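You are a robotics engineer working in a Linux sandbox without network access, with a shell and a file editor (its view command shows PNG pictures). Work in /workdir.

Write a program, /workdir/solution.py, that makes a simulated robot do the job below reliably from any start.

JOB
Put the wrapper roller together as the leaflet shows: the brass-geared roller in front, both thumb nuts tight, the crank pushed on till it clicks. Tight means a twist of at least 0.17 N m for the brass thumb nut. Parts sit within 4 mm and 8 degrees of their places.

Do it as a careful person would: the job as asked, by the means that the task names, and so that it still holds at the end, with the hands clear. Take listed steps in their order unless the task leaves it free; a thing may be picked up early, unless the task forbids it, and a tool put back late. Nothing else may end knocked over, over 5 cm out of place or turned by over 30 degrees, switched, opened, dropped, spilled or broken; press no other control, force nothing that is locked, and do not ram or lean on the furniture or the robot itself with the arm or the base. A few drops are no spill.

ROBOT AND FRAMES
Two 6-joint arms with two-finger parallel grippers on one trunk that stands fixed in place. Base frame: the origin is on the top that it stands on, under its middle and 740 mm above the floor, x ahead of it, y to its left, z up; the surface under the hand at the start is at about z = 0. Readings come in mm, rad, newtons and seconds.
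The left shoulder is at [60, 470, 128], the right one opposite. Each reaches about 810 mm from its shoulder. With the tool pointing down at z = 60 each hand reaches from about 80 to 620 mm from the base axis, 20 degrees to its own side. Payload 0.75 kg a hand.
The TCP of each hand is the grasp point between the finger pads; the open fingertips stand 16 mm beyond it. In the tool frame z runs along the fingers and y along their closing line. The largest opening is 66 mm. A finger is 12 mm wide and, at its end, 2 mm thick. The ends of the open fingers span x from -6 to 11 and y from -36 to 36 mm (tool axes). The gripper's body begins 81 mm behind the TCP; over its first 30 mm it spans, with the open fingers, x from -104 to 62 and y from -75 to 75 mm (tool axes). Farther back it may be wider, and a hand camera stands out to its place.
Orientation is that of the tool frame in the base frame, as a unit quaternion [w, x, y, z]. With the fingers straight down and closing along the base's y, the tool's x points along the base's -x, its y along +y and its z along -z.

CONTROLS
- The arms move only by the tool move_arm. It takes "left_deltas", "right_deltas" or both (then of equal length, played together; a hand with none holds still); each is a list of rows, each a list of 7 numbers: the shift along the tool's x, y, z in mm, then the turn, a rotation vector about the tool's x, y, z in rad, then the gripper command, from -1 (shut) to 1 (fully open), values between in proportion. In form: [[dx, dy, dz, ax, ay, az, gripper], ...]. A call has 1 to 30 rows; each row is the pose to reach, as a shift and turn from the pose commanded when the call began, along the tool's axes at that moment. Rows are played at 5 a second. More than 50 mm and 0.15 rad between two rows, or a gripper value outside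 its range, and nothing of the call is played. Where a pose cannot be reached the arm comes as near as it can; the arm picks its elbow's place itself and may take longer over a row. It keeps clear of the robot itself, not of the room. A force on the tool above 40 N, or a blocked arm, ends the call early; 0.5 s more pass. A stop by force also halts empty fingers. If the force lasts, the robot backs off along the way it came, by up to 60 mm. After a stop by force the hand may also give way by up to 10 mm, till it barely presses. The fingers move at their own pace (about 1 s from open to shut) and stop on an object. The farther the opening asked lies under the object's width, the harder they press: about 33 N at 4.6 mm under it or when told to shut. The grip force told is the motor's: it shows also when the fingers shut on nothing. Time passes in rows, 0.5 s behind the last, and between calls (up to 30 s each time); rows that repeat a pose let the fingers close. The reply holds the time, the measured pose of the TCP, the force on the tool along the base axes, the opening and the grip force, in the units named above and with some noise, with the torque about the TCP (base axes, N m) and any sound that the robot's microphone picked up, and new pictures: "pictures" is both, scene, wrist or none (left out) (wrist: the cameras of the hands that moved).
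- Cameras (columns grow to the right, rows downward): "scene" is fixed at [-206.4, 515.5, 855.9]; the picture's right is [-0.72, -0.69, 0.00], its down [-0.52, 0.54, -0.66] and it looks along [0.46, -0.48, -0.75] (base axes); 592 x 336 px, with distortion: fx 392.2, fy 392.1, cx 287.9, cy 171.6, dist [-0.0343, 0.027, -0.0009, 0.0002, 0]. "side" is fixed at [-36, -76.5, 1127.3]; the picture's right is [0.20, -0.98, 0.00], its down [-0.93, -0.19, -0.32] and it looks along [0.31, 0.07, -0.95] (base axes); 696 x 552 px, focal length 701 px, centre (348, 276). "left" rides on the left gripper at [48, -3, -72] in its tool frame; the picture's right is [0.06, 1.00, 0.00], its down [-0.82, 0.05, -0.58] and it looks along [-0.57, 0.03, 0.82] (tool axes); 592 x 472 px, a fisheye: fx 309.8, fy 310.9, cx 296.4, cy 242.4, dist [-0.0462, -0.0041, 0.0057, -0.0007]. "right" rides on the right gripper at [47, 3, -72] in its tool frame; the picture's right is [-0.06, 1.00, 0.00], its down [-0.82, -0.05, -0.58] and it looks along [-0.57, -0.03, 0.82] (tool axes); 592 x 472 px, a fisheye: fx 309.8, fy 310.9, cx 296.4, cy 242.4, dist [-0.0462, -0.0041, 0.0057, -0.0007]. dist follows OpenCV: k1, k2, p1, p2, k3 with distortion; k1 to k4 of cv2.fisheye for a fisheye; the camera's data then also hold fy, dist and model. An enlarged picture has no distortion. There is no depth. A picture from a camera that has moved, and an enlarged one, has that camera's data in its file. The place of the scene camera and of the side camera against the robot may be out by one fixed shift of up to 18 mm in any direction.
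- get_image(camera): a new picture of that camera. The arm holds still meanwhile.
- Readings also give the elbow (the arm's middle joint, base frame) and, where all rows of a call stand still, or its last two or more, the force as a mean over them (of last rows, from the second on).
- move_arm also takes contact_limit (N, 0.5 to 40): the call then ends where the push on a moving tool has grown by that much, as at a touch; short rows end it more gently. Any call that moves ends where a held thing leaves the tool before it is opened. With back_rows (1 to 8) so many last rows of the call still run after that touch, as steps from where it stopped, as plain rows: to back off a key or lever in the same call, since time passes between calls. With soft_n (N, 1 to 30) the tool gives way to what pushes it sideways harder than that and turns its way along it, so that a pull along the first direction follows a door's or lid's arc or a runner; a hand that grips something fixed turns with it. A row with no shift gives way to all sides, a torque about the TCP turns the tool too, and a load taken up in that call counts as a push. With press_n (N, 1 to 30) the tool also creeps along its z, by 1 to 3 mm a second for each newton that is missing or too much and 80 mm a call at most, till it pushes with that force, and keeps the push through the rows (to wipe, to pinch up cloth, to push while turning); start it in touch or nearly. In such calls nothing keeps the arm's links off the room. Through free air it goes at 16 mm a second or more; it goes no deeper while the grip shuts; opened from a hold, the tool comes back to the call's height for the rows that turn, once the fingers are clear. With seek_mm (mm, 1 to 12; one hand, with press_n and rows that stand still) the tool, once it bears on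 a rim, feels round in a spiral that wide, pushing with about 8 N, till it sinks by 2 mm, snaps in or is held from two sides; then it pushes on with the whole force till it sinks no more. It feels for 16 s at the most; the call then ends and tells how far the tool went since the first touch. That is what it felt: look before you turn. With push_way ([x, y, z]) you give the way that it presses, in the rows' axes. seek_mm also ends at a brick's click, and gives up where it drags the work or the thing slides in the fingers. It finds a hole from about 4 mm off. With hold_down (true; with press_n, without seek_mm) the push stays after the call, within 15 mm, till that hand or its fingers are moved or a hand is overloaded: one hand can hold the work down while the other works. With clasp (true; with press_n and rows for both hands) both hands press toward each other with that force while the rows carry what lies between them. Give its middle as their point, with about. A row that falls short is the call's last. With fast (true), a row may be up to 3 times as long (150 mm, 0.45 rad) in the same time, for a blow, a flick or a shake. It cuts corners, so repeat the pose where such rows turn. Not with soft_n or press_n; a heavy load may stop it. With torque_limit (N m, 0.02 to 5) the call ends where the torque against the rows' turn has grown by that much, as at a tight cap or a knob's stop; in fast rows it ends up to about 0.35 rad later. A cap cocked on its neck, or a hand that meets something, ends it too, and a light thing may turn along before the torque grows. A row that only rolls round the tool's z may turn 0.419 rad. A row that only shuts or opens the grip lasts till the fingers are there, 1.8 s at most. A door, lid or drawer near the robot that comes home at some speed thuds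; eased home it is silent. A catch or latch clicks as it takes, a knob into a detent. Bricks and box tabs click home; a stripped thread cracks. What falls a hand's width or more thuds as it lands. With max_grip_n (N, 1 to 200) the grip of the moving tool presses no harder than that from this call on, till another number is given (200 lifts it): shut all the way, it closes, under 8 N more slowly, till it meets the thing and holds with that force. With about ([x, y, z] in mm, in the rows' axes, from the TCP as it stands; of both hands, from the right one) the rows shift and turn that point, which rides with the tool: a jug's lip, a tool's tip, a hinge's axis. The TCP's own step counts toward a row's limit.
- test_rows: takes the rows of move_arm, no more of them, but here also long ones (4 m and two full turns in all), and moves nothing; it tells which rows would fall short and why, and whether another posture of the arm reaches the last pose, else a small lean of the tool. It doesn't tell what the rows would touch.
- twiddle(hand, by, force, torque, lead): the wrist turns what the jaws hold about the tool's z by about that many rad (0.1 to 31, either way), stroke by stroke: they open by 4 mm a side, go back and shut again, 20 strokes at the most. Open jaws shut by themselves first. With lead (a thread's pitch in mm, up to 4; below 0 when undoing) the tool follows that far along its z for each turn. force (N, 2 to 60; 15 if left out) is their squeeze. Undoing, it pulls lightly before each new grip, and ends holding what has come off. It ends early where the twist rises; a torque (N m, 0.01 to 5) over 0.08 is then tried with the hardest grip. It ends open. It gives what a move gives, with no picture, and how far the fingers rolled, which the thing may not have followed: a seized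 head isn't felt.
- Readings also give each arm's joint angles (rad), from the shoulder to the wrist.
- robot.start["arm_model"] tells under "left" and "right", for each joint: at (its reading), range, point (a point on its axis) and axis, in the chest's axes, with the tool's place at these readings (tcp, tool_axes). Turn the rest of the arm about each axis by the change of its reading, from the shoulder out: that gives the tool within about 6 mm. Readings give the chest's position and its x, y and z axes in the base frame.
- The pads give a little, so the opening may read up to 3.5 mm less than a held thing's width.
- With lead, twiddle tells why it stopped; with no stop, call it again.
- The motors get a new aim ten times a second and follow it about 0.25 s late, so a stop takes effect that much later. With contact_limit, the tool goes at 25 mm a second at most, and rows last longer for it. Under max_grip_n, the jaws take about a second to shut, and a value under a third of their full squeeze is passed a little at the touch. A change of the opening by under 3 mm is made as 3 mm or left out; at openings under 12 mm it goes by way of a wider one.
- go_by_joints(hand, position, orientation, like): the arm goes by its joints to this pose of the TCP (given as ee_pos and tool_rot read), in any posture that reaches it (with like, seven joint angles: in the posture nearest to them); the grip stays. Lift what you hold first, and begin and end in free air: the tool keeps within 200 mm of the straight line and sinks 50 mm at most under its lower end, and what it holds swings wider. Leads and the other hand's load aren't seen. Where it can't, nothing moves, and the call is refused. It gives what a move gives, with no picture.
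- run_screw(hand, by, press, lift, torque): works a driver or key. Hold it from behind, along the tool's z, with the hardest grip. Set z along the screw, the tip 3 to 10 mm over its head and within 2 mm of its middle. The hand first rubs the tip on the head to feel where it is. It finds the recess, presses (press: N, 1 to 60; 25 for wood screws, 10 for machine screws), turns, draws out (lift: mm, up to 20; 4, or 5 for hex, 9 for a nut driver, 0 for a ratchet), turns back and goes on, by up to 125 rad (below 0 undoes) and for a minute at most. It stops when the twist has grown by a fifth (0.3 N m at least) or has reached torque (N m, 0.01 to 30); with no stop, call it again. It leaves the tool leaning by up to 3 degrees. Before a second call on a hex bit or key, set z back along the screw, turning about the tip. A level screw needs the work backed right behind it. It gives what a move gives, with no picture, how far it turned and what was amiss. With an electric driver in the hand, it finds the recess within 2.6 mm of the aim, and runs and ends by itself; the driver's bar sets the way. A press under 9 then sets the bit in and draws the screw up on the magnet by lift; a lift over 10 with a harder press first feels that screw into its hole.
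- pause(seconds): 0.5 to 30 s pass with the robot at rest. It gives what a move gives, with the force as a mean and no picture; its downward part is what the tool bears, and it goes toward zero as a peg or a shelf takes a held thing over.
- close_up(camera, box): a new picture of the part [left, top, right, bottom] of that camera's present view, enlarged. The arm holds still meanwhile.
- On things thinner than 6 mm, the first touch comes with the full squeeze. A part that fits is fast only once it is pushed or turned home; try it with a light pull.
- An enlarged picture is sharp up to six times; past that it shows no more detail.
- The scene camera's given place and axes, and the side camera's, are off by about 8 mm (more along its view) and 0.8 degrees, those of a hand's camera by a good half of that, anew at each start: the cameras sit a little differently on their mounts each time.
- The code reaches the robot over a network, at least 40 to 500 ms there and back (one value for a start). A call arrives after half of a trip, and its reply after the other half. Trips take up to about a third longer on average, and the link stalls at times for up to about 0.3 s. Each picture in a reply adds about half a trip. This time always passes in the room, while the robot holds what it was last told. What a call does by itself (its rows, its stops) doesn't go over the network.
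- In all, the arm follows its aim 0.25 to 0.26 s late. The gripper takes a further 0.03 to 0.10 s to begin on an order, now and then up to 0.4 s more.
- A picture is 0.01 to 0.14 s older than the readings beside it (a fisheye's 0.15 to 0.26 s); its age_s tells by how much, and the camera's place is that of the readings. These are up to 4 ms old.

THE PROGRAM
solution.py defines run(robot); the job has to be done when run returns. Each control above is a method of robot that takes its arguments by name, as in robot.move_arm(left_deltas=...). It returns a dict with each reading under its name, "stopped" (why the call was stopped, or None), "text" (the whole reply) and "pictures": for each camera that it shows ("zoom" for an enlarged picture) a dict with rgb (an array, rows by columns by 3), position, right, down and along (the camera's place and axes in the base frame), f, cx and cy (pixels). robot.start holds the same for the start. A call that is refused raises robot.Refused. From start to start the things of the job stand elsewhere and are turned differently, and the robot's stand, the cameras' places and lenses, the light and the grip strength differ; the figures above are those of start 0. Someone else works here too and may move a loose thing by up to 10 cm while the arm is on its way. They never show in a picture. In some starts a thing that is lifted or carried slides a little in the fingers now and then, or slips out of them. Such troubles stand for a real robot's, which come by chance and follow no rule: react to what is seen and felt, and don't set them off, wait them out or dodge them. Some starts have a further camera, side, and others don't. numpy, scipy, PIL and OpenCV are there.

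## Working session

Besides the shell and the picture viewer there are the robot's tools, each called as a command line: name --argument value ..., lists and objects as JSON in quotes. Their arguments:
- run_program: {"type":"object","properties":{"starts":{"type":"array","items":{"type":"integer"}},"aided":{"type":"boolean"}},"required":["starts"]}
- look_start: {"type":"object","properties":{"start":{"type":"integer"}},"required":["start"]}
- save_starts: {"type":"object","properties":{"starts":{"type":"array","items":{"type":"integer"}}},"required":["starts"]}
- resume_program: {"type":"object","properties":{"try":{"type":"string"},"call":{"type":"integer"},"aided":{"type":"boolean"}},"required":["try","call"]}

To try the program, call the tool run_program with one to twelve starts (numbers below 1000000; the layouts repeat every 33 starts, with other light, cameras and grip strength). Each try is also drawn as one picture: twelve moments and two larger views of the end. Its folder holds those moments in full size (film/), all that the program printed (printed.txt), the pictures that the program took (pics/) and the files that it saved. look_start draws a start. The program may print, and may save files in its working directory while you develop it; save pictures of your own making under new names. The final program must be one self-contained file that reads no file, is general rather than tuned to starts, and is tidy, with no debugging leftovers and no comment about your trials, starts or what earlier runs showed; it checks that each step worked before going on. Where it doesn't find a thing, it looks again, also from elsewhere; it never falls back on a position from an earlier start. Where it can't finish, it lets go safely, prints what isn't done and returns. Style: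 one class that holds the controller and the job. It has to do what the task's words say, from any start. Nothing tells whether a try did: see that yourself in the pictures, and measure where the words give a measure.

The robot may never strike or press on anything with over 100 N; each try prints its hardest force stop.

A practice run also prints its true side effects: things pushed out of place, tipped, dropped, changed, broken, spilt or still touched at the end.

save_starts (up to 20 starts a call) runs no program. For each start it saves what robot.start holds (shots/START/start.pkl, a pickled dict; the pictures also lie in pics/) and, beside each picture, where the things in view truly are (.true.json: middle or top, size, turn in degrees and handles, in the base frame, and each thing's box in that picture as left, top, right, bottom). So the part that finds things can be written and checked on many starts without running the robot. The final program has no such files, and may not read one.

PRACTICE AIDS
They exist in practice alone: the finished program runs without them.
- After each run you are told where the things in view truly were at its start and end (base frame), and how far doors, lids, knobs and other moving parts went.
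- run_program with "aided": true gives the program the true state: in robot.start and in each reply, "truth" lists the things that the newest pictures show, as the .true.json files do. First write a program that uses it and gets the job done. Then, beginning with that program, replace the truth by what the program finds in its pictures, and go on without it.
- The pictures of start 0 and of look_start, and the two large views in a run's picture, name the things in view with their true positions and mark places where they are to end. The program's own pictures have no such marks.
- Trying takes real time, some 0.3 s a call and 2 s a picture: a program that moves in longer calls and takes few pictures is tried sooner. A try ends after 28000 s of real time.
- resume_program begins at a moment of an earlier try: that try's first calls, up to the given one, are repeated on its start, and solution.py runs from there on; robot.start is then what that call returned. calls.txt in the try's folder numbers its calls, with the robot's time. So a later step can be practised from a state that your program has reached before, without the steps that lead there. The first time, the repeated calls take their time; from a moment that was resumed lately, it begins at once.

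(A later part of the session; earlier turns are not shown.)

```bash
cd /workdir && sed -n 1,520p /tmp/built.py
```

```text
import functools
import itertools
from types import SimpleNamespace

import cv2
import numpy as np
from scipy.linalg import block_diag
from scipy.optimize import linprog
from scipy.spatial import ConvexHull
from scipy.spatial.transform import Rotation

# ---------------------------------------------------------------- poses (4 x 4, mm and rad)

X, Y, Z = np.eye(3)
DEG = np.pi / 180


def unit(v):
    v = np.asarray(v, float)
    return v / (np.linalg.norm(v, axis=-1, keepdims=True) + 1e-12)


def turn(vector):
    return cv2.Rodrigues(np.asarray(vector, float))[0]


def turn_of(matrix):
    return Rotation.from_matrix(matrix).as_rotvec()


def pose(place=(0, 0, 0), axes=np.eye(3)):
    m = np.eye(4)
    m[:3, :3], m[:3, 3] = axes, place
    return m


def inverse(m):
    return pose(-m[:3, :3].T @ m[:3, 3], m[:3, :3].T)


def apply(m, points):
    return np.asarray(points, float) @ m[:3, :3].T + m[:3, 3]


def moved(m, shift):
    return pose(m[:3, 3] + shift, m[:3, :3])


def step(twist):
    return pose(twist[:3], turn(twist[3:]))


def twist_of(m):
    return np.r_[m[:3, 3], turn_of(m[:3, :3])]


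def adjoint(m):
    axes = m[:3, :3]
    return np.block([[axes, np.cross(m[:3, 3], axes.T).T], [np.zeros((3, 3)), axes]])


def spread(mm, degrees):
    """Covariance of a pose from its standard deviations along and about its own axes."""
    return np.diag(np.r_[np.ones(3) * mm, np.ones(3) * degrees * DEG] ** 2)


# ---------------------------------------------------------------- shapes: unions of convex solids

def box(xs, ys, zs):
    return np.array(list(itertools.product(xs, ys, zs)), float)


def prism(profile, ys):
    """A convex (x, z) profile drawn out along y."""
    return np.array([(x, y, z) for x, z in profile for y in ys], float)


def ring(axis, at, radius, centre=(0, 0, 0), sides=32):
    angle = np.arange(sides) * 2 * np.pi / sides
    points = np.c_[np.full(sides, at), radius * np.cos(angle), radius * np.sin(angle)]
    return np.roll(points, axis, axis=1) + centre


def barrel(axis, profile, centre=(0, 0, 0), sides=32):
    """A convex solid of revolution from (place along the axis, radius) pairs."""
    return np.vstack([ring(axis, at, radius, centre, sides) for at, radius in profile])


def rounded(x, y, radius, z):
    """Corners of a level rectangle with rounded corners."""
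    angle = np.concatenate([np.linspace(k, k + 1, 5) for k in range(4)]) * np.pi / 2
    centres = np.repeat([(1, 1), (-1, 1), (-1, -1), (1, -1)], 5, axis=0) * (x - radius, y - radius)
    return np.c_[centres + radius * np.c_[np.cos(angle), np.sin(angle)], np.full(20, z)]


def depth_in(form, points):
    """How deep each point lies in the shape; below zero outside."""
    heights = points @ form.planes[:, :3].T + form.planes[:, 3]
    return -np.maximum.reduceat(heights, form.starts, axis=1).min(axis=1)


def shape(solids, marks=(), colour=None, pitch=1.5):
    """Planes for hiding and collision, and points along the visible edges for fitting.

    marks are (closed loop, face normal) pairs for the rims of holes."""
    planes, edges, corners = [], [], []
    for points in solids:
        hull, first = ConvexHull(points), sum(map(len, corners))
        normals = hull.equations[:, :3]
        planes.append(np.unique(hull.equations.round(5), axis=0))
        corners.append(points)
        for face, k in np.ndindex(hull.neighbors.shape):
            other = hull.neighbors[face, k]
            if other > face and normals[face] @ normals[other] < 0.9999:
                edges.append((*(np.delete(hull.simplices[face], k) + first), normals[face], normals[other]))
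    solid_corners = np.vstack(corners)
    for loop, normal in marks:
        first = sum(map(len, corners))
        corners.append(loop)
        edges += [(first + k, first + (k + 1) % len(loop), normal, normal) for k in range(len(loop))]
    form = SimpleNamespace(planes=np.vstack(planes), starts=np.cumsum([0] + [len(p) for p in planes[:-1]]),
                           corners=solid_corners, low=solid_corners.min(axis=0), high=solid_corners.max(axis=0),
                           solids=solids, colour=colour, vertices=np.vstack(corners))
    tail, head, one, two = (np.array(column) for column in zip(*edges))
    span = form.vertices[head] - form.vertices[tail]
    length = np.linalg.norm(span, axis=1)
    count = np.maximum(1, np.round(length / pitch)).astype(int)
    edge = np.repeat(np.arange(len(count)), count)
    share = np.concatenate([(np.arange(n) + 0.5) / n for n in count])
    points = form.vertices[tail[edge]] + span[edge] * share[:, None]
    one, two = one[edge].astype(float), two[edge].astype(float)
    cosine = np.sum(one * two, axis=1, keepdims=True)
    into_one, into_two = unit(one * cosine - two), unit(two * cosine - one)
    hidden_one = depth_in(form, points + 0.3 * into_one + 0.05 * one) > 0
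    hidden_two = depth_in(form, points + 0.3 * into_two + 0.05 * two) > 0
    bare = np.where(hidden_one[:, None], two, one)
    beyond = points - 0.3 * np.where(hidden_one[:, None], into_two, into_one)
    joint = hidden_one | hidden_two
    crease = depth_in(form, beyond + 0.1 * bare) > 0
    keep = ~joint | (crease & ~(hidden_one & hidden_two))
    form.smooth = ((cosine[:, 0] > 0.93) & (cosine[:, 0] < 0.99999))[keep]
    form.worth = np.where(form.smooth & (length[edge] > 100)[keep], 0.25, 1)
    form.one = np.where(joint[:, None], bare, one)[keep]
    form.two = np.where(joint[:, None], bare, two)[keep]
    form.points, form.along, form.length = points[keep], unit(span)[edge][keep], (length / count)[edge][keep]
    form.rank = np.arange(keep.sum()) * 0.618034 % 1
    form.probes = np.vstack([solid_corners, form.points[form.rank * 4 < form.length]])
    form.centre, form.radius = (form.low + form.high) / 2, np.linalg.norm(form.high - form.low) / 2
    return form


def first_hit(form, origin, rays):
    """Distance along each unit ray to where it enters the shape; infinite for a miss."""
    with np.errstate(divide='ignore', invalid='ignore'):
        a, b = (form.low - origin) / rays, (form.high - origin) / rays
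        near = np.minimum(a, b).max(axis=1) < np.maximum(a, b).min(axis=1)
        slope = (rays[near] @ form.planes[:, :3].T).astype(np.float32)
        reach = (-(form.planes[:, :3] @ origin + form.planes[:, 3] + 0.04)).astype(np.float32) / slope
    enter = np.maximum.reduceat(np.where(slope < 0, reach, -np.inf), form.starts, axis=1)
    leave = np.minimum.reduceat(np.where(slope >= 0, reach, np.inf), form.starts, axis=1)
    distance = np.full(len(rays), np.inf)
    distance[near] = np.where((enter < leave) & (enter > 0), enter, np.inf).min(axis=1, initial=np.inf)
    return distance


def clearance(bodies, others, enough=20.0):
    """The least gap between two lists of (shape, pose) pairs, counted up to enough; below zero where they overlap."""
    least = enough
    if not others:
        return least
    places = np.array([there for _, there in others])
    lows, highs = np.array([other.low for other, _ in others]), np.array([other.high for other, _ in others])
    for form, place in bodies:
        centres = np.einsum('ni,nij->nj', apply(place, form.centre) - places[:, :3, 3], places[:, :3, :3])
        gaps = np.linalg.norm(centres - np.clip(centres, lows, highs), axis=1) - form.radius
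        for k in np.flatnonzero(gaps < least):
            other, seen = others[k][0], inverse(places[k]) @ place
            for source, solid, shift in ((form, other, seen), (other, form, inverse(seen))):
                points = apply(shift, source.probes)
                points = points[np.all((points > solid.low - least) & (points < solid.high + least), axis=1)]
                if len(points):
                    least = min(least, -depth_in(solid, points).max())
            if least < -8:
                return least
    return least


def lowest(form, place):
    return apply(place, form.corners)[:, 2].min()


# ---------------------------------------------------------------- the frame, the board and the hand (mm)

BOARD_TOP, FRAME_FLOOR, CHEEK_TOP, STUD_TOP = 8.0, 20.0, 123.0, 146.0
STUD_Y, THREAD, ROLLER_X, ROLLER_Z, BAR_X, HUB_LENGTH = 90.0, 5.9, 15.6, 98.0, 38.1, 27.0
FINGER_TIP, PAD_X, WIDEST = 16.0, 3.5, 66.0
BOTH = (1, -1)


def frame_solids():
    solids = [box((-65, 65), (-110, 138), (10, FRAME_FLOOR)), box((-49, 49), (129, 134.3), (FRAME_FLOOR, 35.7))]
    for s in BOTH:
        ys = (s * 78.1, s * 102.1)
        solids.append(prism([(-60, FRAME_FLOOR), (60, FRAME_FLOOR), (52.1, 90), (-52.1, 90)], ys))
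        for a, b in ((-52.1, -42.7), (-33.5, -21.1), (-10.2, 10.2), (21.1, 33.5), (42.7, 52.1)):
            solids.append(prism([(a, 90), (b, 90), (b, CHEEK_TOP - 3.3), (b - 1.8, CHEEK_TOP), (a + 1.8, CHEEK_TOP),
                                 (a, CHEEK_TOP - 3.3)], ys))
        solids += [box((t * 10.2, t * 21.1), ys, (90, 93)) for t in BOTH]
        solids.append(box((s * 52, s * 56.5), (-50, 50), (FRAME_FLOOR, 24.5)))
        solids.append(box((s * 43.2, s * 47.8), (102.1, 130), (FRAME_FLOOR, 32.3)))
    return solids


def holder_solids():
    """The pairs of low posts on the board that keep bars and rollers."""
    rows = [(x, -290, 70, 5, 22) for x in (55, 100)] + [(x, 285, 50, 16, 18) for x in (5, 75)]
    return [box((x + s * near, x + s * (near + 6)), (y + t * apart - 6, y + t * apart + 6), (BOARD_TOP, top))
            for x, y, apart, near, top in rows for s in BOTH for t in BOTH]


def finger_solids(side):
    """The tapering end of a finger, then the rest of it."""
    neck = box((-19.5, 19), (5.05, 24.8), (-36,))
    solids = [np.vstack([box((-1.4, 8.6), (0.05, 1.8), (FINGER_TIP,)), neck]),
              barrel(1, [(5, 13), (27.5, 13)], (16, 0, -47), 12),
              np.vstack([neck, box((-28, 20), (6.5, 28.5), (-60,)), box((-20, 20), (7.5, 28.5), (-80,))])]
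    return [solid * (1, side, 1) for solid in solids]


def finger_place(side, gap):
    return pose((0, side * gap / 2, 0))


FRAME = shape(frame_solids(), colour='red')
STUDS = shape([barrel(2, [(CHEEK_TOP, 3), (STUD_TOP, 3)], (0, s * STUD_Y, 0), 20) for s in BOTH])
BOARD = shape([box((-185, 125), (-420, 420), (0, BOARD_TOP))], colour='green', pitch=3)
HOLDERS = shape(holder_solids(), pitch=4)
LEAFLET = shape([prism([(123, 0), (330, 0), (240, 270), (205, 270)], (-230, 290))], pitch=15)
FINGER_ENDS = {side: shape(finger_solids(side)[:1], colour='dark', pitch=0.7) for side in BOTH}
FINGER_ROOTS = {side: shape(finger_solids(side)[1:], pitch=4) for side in BOTH}
RAIL = shape([box((-20, 20), (-75, 75), (-108, -79))], pitch=8)
PALM = shape([*RAIL.solids, box((40, 64), (-25, 25), (-95, -70)),
              box((0, 62), (-25, 25), (-115, -85)), prism([(0, -146), (-106, -146), (-106, -82), (-85, -84), (-55, -90), (0, -90)], (-24, 24)),
              box((-35, 35), (-35, 35), (-225, -100))], pitch=8)


def hand_bodies(tool, gap):
    fingers = [(forms[side], tool @ finger_place(side, gap)) for forms in (FINGER_ENDS, FINGER_ROOTS) for side in BOTH]
    return fingers + [(PALM, tool)]


# ---------------------------------------------------------------- the parts, each in the axes it has when assembled

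INTERIM = 5  # from this cost on, a hold only serves to lay a part down anew
HALF_TURNS = [pose(axes=turn(axis * np.pi)) for axis in (0 * Z, Z, X, Y)]


def grasps(point, closing, toward, depth, width, leans, cost=0.0):
    """Tool poses on a part: the fingertips go depth beyond point, leaning by so many degrees about the closing line."""
    found = []
    for lean, side in itertools.product(leans, BOTH):
        z, y = turn(unit(closing) * lean * DEG) @ unit(toward), side * unit(closing)
        x = np.cross(y, z)
        tip = point + unit(toward) * (depth - 5 * abs(np.sin(lean * DEG)))
        found.append(SimpleNamespace(tool=pose(tip - FINGER_TIP * z - PAD_X * x, np.c_[x, y, z]), width=width,
                                     cost=cost + abs(lean) / 40))
    return found


def fan(most, stride=15):
    return np.arange(-most, most + 1, stride)


def turns_about(axis, degrees):
    return [pose(axes=turn(axis * angle * DEG)) for angle in degrees]


def kind(name, form, holds, seats, alike, tumbles, route, slack, **particulars):
    """A sort of part.

    alike are the turns that leave it as it was, tumbles are those by which it may come to rest, on its feet.
    It comes to a seat by way of the offsets in route, within slack mm of them, turned by one of turns and then by
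    poise, and may be let go up to drop mm short of it; swing is the cost of a radian of that turn. It counts as seated
    within leeway mm. spin is the axis of a round one, tints are the colours of its solids, twins the turns after which
    it looks the same from above."""
    holds = [SimpleNamespace(tool=flip @ hold.tool, width=hold.width, cost=hold.cost) for hold in holds for flip in alike]
    rests = [pose(axes=turn(np.asarray(tumble) * DEG)) for tumble in tumbles]
    usual = dict(feet=form.probes, turns=alike, poise=pose(), drop=0, swing=0, leeway=3.4, spin=None,
                 tints=[form.colour] * len(form.solids), twins=[pose()])
    return SimpleNamespace(name=name, form=form, bulk=shape([form.corners], pitch=3), holds=holds, alike=alike,
                           rests=[moved(rest, -Z * lowest(form, rest)) for rest in rests], seats=[pose(seat) for seat in seats],
                           route=np.array(route, float), slack=slack, **{**usual, **particulars})


def pan_kind():
    form = shape([np.vstack([rounded(49.5, 75.5, 7, 19.3), rounded(48.5, 74.5, 7, 0)])])
    holds = [hold for y in (0, 15, -15, 30, -30) for hold in grasps((49, y, 20), X, -Z, 13, 2, fan(30, 10), abs(y) / 30)]
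    return kind('pan', form, holds, [(0, 0, FRAME_FLOOR + 0.7)], HALF_TURNS[:2], [0 * X], [(-112, 0, 40), 15 * Z], 1.3, drop=6,
                tints=['pale'])


def bar_kind():
    form = shape([box((-4.1, 4.1), (-102, 102), (-15, 15))], colour='pale')
    holds = [hold for y in (0, 20, -20, 40, -40) for hold in grasps((0, y, 15), X, -Z, 19, 8, fan(45), abs(y) / 60)]
    holds += [hold for y in (0, 25, -25, 55, -55, 90, -90) for hold in grasps((4, y, 0), Z, -X, 6.5, 30, fan(30), 1 + abs(y) / 40)]
    return kind('bar', form, holds, [(BAR_X, -0.8, 105), (-BAR_X, -0.8, 105)], HALF_TURNS, [0 * X, 90 * Y], [40 * Z], 1.0,
                drop=15, leeway=2.5)


def roller_kind(name, end, x, gear_colour):
    form = shape([barrel(1, [(-75.5, 14), (-74.5, 15), (74.5, 15), (75.5, 14)]), barrel(1, [(end, 5), (-75.5, 5)], sides=24),
                  barrel(1, [(75.5, 5), (106, 5)], sides=24), barrel(1, [(106, 16), (115, 16)])])
    holds = [hold for y in (5, 20, -10) for hold in grasps((0, y, 0), X, -Z, 5.5, 30, fan(40, 10), abs(y - 5) / 30)]
    return kind(name, form, holds, [(x, 0, ROLLER_Z)], HALF_TURNS[:1], [0 * X], [40 * Z], 1.2, drop=27,
                turns=turns_about(Y, fan(30)), spin=Y, tints=['pale', None, None, gear_colour],
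                feet=barrel(1, [(-75, 16.7), (75, 16.7)], sides=31))


def block_kind():
    legs = [prism([(s * 10.9, 19.2), (s * 20.5, 19.2), (s * 20.5, 1.5), (s * 18.5, 0), (s * 12.9, 0), (s * 10.9, 1.5)],
                  (-10, 10)) for s in BOTH]
    form = shape([box((-46, 46), (-10, 10), (19.2, 29))] + legs, [(ring(2, 29, 3.7, sides=16), Z)], 'blue')
    holds = [hold for x in (0, 15, -15) for hold in grasps((x, 0, 29), Y, -Z, 9, 20, fan(30), abs(x) / 60)]
    holds += [hold for x in (34, -34) for hold in grasps((x, 10, 24.1), Z, -Y, 13, 10, fan(45), 1)]
    holds += [hold for lean in (40, 50) for hold in grasps((0, 0, 9), X, turn(X * lean * DEG) @ Z, 4, 41, [0], INTERIM)]
    return kind('block', form, holds, [(0, s * STUD_Y, CHEEK_TOP - 18.6) for s in BOTH], HALF_TURNS[:2],
                [0 * X, 90 * X, 180 * X], [31 * Z], 0.7, drop=12)


def nut_kind():
    form = shape([barrel(2, [(5, 11.6), (18, 11.6)]), barrel(2, [(0, 7.6), (5, 7.6)])],
                 [(ring(2, 18, 3.1, sides=16), Z)], pitch=1)
    holds = [SimpleNamespace(tool=pose(11 * Z, turn(X * np.pi) @ turn(Y * lean * DEG)) @ pose(-9 * Z), width=23, cost=abs(lean) / 8)
             for lean in (0, 4, -4, 8, -8, 13, -13)]
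    holds += [hold for lean in (40, 50, 90, 130, 140)
              for hold in grasps((0, 0, 11.5), Y, turn(Y * lean * DEG) @ -Z, 4.5, 23, [0], 3 if lean < 60 else INTERIM)]
    return kind('nut', form, holds, [(0, s * STUD_Y, CHEEK_TOP + 10.2 + THREAD) for s in BOTH],
                turns_about(Z, range(0, 360, 30)), [0 * X, 90 * X, 180 * X], [14 * Z], 0.6, drop=3, spin=Z,
                tints=['yellow', 'yellow'])


def guard_kind():
    form = shape([box((-42, 42), (10, 12), (0, 100)), box((-40, 40), (-12, 10), (98, 100))]
                 + [box((s * 40, s * 42), (-12, 10), (0, 100)) for s in BOTH], colour='pale')
    holds = [hold for x in (38, -38) for hold in grasps((x, 0, 100), Y, -Z, 10, 24, fan(45))]
    holds += [hold for s in BOTH for hold in grasps((s * 41, -12, 50), X, Y, 16, 2, fan(60), 2)]
    return kind('guard', form, holds, [(0, 115.5, FRAME_FLOOR)], HALF_TURNS[:1], [0 * X, -90 * X, 90 * X, 90 * Y, -90 * Y],
                [(0, 18, 40), (0, 0.3, 23)], 0.9, drop=12, poise=pose(axes=turn(-3.5 * DEG * X)), twins=HALF_TURNS[:2])


def hopper_kind():
    solids = []
    for s in BOTH:
        solids += [box((-47, 47), (s * 73.3, s * 76.5), (8.6, 44)), box((s * 44, s * 47), (-73, 73), (0, 10)),
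                   prism([(s * 14.3, 8.6), (s * 17.8, 8.6), (s * 47, 42.4), (s * 43.2, 42.4)], (-73.3, 73.3))]
    slope = unit((29, 0, 33.8))
    holds = [hold for y in (0, 20, -20)
             for hold in grasps((45.1, y, 42.4), np.cross(slope, Y), -slope, 20, 3, fan(45), abs(y) / 40)]
    return kind('hopper', shape(solids, colour='yellow'), holds, [(0, 0, 111.4)], HALF_TURNS[:2], [0 * X],
                [48 * Z, 18 * Z], 1.2)


def crank_kind():
    form = shape([barrel(1, [(-HUB_LENGTH, 11), (0, 11)]), box((-6.5, 6.5), (-26.7, -22.5), (-61.5, -8)),
                  barrel(1, [(-85, 9), (-84, 10), (-27.7, 10), (-26.7, 9)], (0, 0, -57))])
    lever = [(shape(form.solids[1:2], pitch=0.7), pose())]
    holds = [hold for s in BOTH for y in (-6, -7.5) for hold in grasps((0, y, 0), Z, s * X, 6.5, 22, (15 * s, 20 * s, 25 * s))
             if clearance(hand_bodies(hold.tool, 30), lever) > 1]
    holds += [hold for lean in (40, -40, 50, -50, 60, -60)
              for hold in grasps((0, -62, -57), Z, turn(Z * lean * DEG) @ Y, 4, 20, [0], INTERIM)]
    holds += grasps((0, -85, -57), X, Y, 25, 20, fan(24, 24), INTERIM)
    return kind('crank', form, holds, [(-ROLLER_X, -104, ROLLER_Z)], HALF_TURNS[:1], [-90 * Y, 90 * Y, -66 * X], [-26 * Y], 0.7,
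                turns=turns_about(Y, fan(90)), swing=2, spin=Y, tints=['pale', None, 'grey'])


PAN, BAR, BLOCK, NUT, GUARD, HOPPER, CRANK = (make() for make in (pan_kind, bar_kind, block_kind, nut_kind, guard_kind,
                                                                  hopper_kind, crank_kind))
IDLER, DRIVE = roller_kind('idler', -101.5, ROLLER_X, 'grey'), roller_kind('drive roller', -123.5, -ROLLER_X, 'yellow')
STAND = kind('frame', FRAME, [], [], HALF_TURNS[:1], [0 * X], [], 0)
LEAFLET_ORDER = (PAN, BAR, IDLER, DRIVE, BLOCK, NUT, GUARD, HOPPER, CRANK)
SEARCH_ORDER = (HOPPER, BLOCK, DRIVE, IDLER, NUT, CRANK, PAN, GUARD, BAR)


# ---------------------------------------------------------------- pictures

def ramp(value, low, high):
    return np.clip((value - low) / (high - low), 0, 1)


def likeness(colour, rgb):
    """How well pixels suit a part's colour, from 0 to 1."""
    r, g, b = np.moveaxis(np.asarray(rgb, np.float32), -1, 0)
    top = np.maximum(np.maximum(r, g), b)
    if colour == 'red':
        return ramp((r - np.maximum(g, b)) / (r + 12), 0.17, 0.33) * ramp((g - b) / (r + 12), 0.36, 0.22)
    if colour == 'blue':
        return ramp((b - r) / (b + 12), 0.27, 0.42) * ramp((b - g) / (b + 12), 0.05, 0.15)
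    if colour == 'yellow':
        return ramp((np.minimum(r, g) - b) / (top + 12), 0.27, 0.42)
    if colour == 'green':
        return ramp((g - np.maximum(r, b)) / (g + 12), 0.05, 0.13) * ramp(b / (g + 1), 0.3, 0.45)
    if colour == 'pale':
        return ramp((top - np.minimum(np.minimum(r, g), b)) / (top + 12), 0.33, 0.2)
    if colour == 'dark':
        return ramp(top, 90, 55) * ramp(top - np.minimum(np.minimum(r, g), b), 30, 15)
    if colour == 'grey':
        return ramp(top, 135, 95) * ramp(top - np.minimum(np.minimum(r, g), b), 36, 20)
    return np.ones_like(r)


def pixels(view, points):
    """Where points in the camera's own axes show in its picture."""
    x, y, z = np.moveaxis(points, -1, 0)
    k = view.dist
    if view.model == 'fisheye':
        radius = np.hypot(x, y) + 1e-9
        angle = np.arctan2(radius, z)
        scale = angle * np.polyval([k[3], k[2], k[1], k[0], 1], np.minimum(angle, 1.6) ** 2) / radius
        x, y = x * scale, y * scale
    else:
        x, y = x / np.maximum(z, 1e-3), y / np.maximum(z, 1e-3)
        if view.model == 'radial':
            rr = np.minimum(x * x + y * y, 2)
            scale = np.polyval([k[4], k[1], k[0], 1], rr)
            x, y = (x * scale + 2 * k[2] * x * y + k[3] * (rr + 2 * x * x),
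                    y * scale + 2 * k[3] * x * y + k[2] * (rr + 2 * y * y))
    return np.stack([view.f * x + view.cx - 0.5, view.fy * y + view.cy - 0.5], axis=-1)


def in_picture(view, spots, margin=2):
    rows, columns = view.rgb.shape[:2]
    inside = np.all((spots > margin) & (spots < np.array([columns, rows]) - 1 - margin), axis=-1)
    if view.model == 'fisheye':
        inside &= np.hypot(spots[..., 0] - view.cx, spots[..., 1] - view.cy) < 1.02 * view.f
    return inside


def sample(image, spots):
    spots = np.clip(spots, -1e4, 1e4).astype(np.float32)
    return cv2.remap(image, spots[..., 0], spots[..., 1], cv2.INTER_LINEAR, borderMode=cv2.BORDER_REPLICATE)


def camera_in(picture):
    axes = np.c_[picture['right'], picture['down'], picture['along']]
    return pose(picture['position'], Rotation.from_matrix(axes).as_matrix())


def make_view(picture, carrier, mount=np.eye(4), blinds=()):
    """A picture from a camera that sits at mount on carrier; blinds are (shape, pose on the carrier) pairs."""
    rgb = np.asarray(picture['rgb'])
    return SimpleNamespace(rgb=rgb, soft=cv2.GaussianBlur(rgb.astype(np.float32), (0, 0), 0.7), f=picture['f'],
                           fy=picture.get('fy', picture['f']), cx=picture['cx'], cy=picture['cy'],
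                           model=picture.get('model'), dist=picture.get('dist'), carrier=carrier, mount=mount,
                           blinds=blinds, shows=None)


def camera_of(view):
    return view.carrier.pose @ view.mount


def hit_distance(view, rays, things, blinds=True):
    """How far each ray from the camera gets before it meets one of the things or the camera's own hand."""
    eye = camera_of(view)[:3, 3]
    placed = [(thing.form, thing.pose) for thing in things]
    placed += [(form, view.carrier.pose @ place) for form, place in view.blinds if blinds]
    distance = np.full(len(rays), np.inf)
    for form, place in placed:
        distance = np.minimum(distance, first_hit(form, apply(inverse(place), eye), rays @ place[:3, :3]))
    return distance


def visible_edges(view, thing, others, spacing):
    """The edge points of a thing that a view should show, about spacing pixels apart."""
    form, camera = thing.form, camera_of(view)
    eye = apply(inverse(thing.pose), camera[:3, 3])
    distance = np.linalg.norm(form.points - eye, axis=1)
    rays = (form.points - eye) / distance[:, None]
    front_one, front_two = np.sum(form.one * rays, axis=1) < 0, np.sum(form.two * rays, axis=1) < 0
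    outline = front_one != front_two
    across = np.cross(rays, form.along)
    seen_length = np.linalg.norm(across, axis=1) * form.length * view.f / distance
    keep = np.where(form.smooth, outline, front_one | front_two) & (form.rank * spacing < seen_length)
    across = unit(across) * np.where(np.sum(across * (form.one + form.two), axis=1) < 0, -1, 1)[:, None]
    rays, across = rays @ thing.pose[:3, :3].T, across @ thing.pose[:3, :3].T
    keep[keep] = in_picture(view, pixels(view, rays[keep] @ camera[:3, :3]))
    keep[keep] = hit_distance(view, rays[keep], [thing] + others) > distance[keep] - 0.6
    index = np.flatnonzero(keep)
    beside = unit(rays[index] + across[index] * 3 / view.f)
    free = outline[index] & np.isinf(hit_distance(view, beside, [thing], blinds=False))
    return SimpleNamespace(view=view, thing=thing, index=index, rays=rays[index], across=across[index],
                           distance=distance[index], free=free)


def find_edges(edges, reach):
    """Adds to each edge point the best few steps in colour within reach pixels across it."""
    view, axes = edges.view, camera_of(edges.view)[:3, :3]
    offsets = np.arange(-reach - 3, reach + 4.0)
    rays = (edges.rays[:, None] + edges.across[:, None] * offsets[:, None] / view.f) @ axes
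    sideways = (np.cross(edges.rays, edges.across) @ axes)[:, None] * 1.2 / view.f
    spots = pixels(view, rays)
    colours = (sample(view.soft, spots) + sample(view.soft, pixels(view, rays + sideways))
               + sample(view.soft, pixels(view, rays - sideways))) / 3
    change = colours[:, 2:] - colours[:, :-2]
    grey = change.mean(axis=2, keepdims=True)
    change = np.sqrt(grey[..., 0] ** 2 + 3 * np.sum((change - grey) ** 2, axis=2))
    before, here, after = change[:, 1:-3], change[:, 2:-2], change[:, 3:-1]
    contrast = here / (2.5 + 0.04 * colours[:, 3:-3].mean(axis=2))
    weight = ramp(contrast, 0.6, 3) * (here >= before) * (here > after) * in_picture(view, spots[:, 3:-3])
    colour = edges.thing.form.colour
    like = likeness(colour or 'pale', colours)
    inner, outer = np.maximum(like[:, 1:-5], like[:, :-6]), np.minimum(like[:, 5:-1], like[:, 6:])
    if colour in (None, 'pale'):
        weight *= (inner if colour else 1) * (1 - 0.6 * outer)
    else:
        weight *= inner * np.where(edges.free[:, None], 1 - 0.9 * outer, 0.6)
    fine = 0.5 * (before - after) / np.minimum(before - 2 * here + after, -1e-6)
    best = np.argsort(-weight * (1 - 0.3 * np.abs(offsets[3:-3]) / reach), axis=1)[:, :5]
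    edges.weight = np.take_along_axis(weight, best, axis=1)
    edges.offset = np.take_along_axis(offsets[3:-3] + np.clip(fine, -0.5, 0.5), best, axis=1)
```

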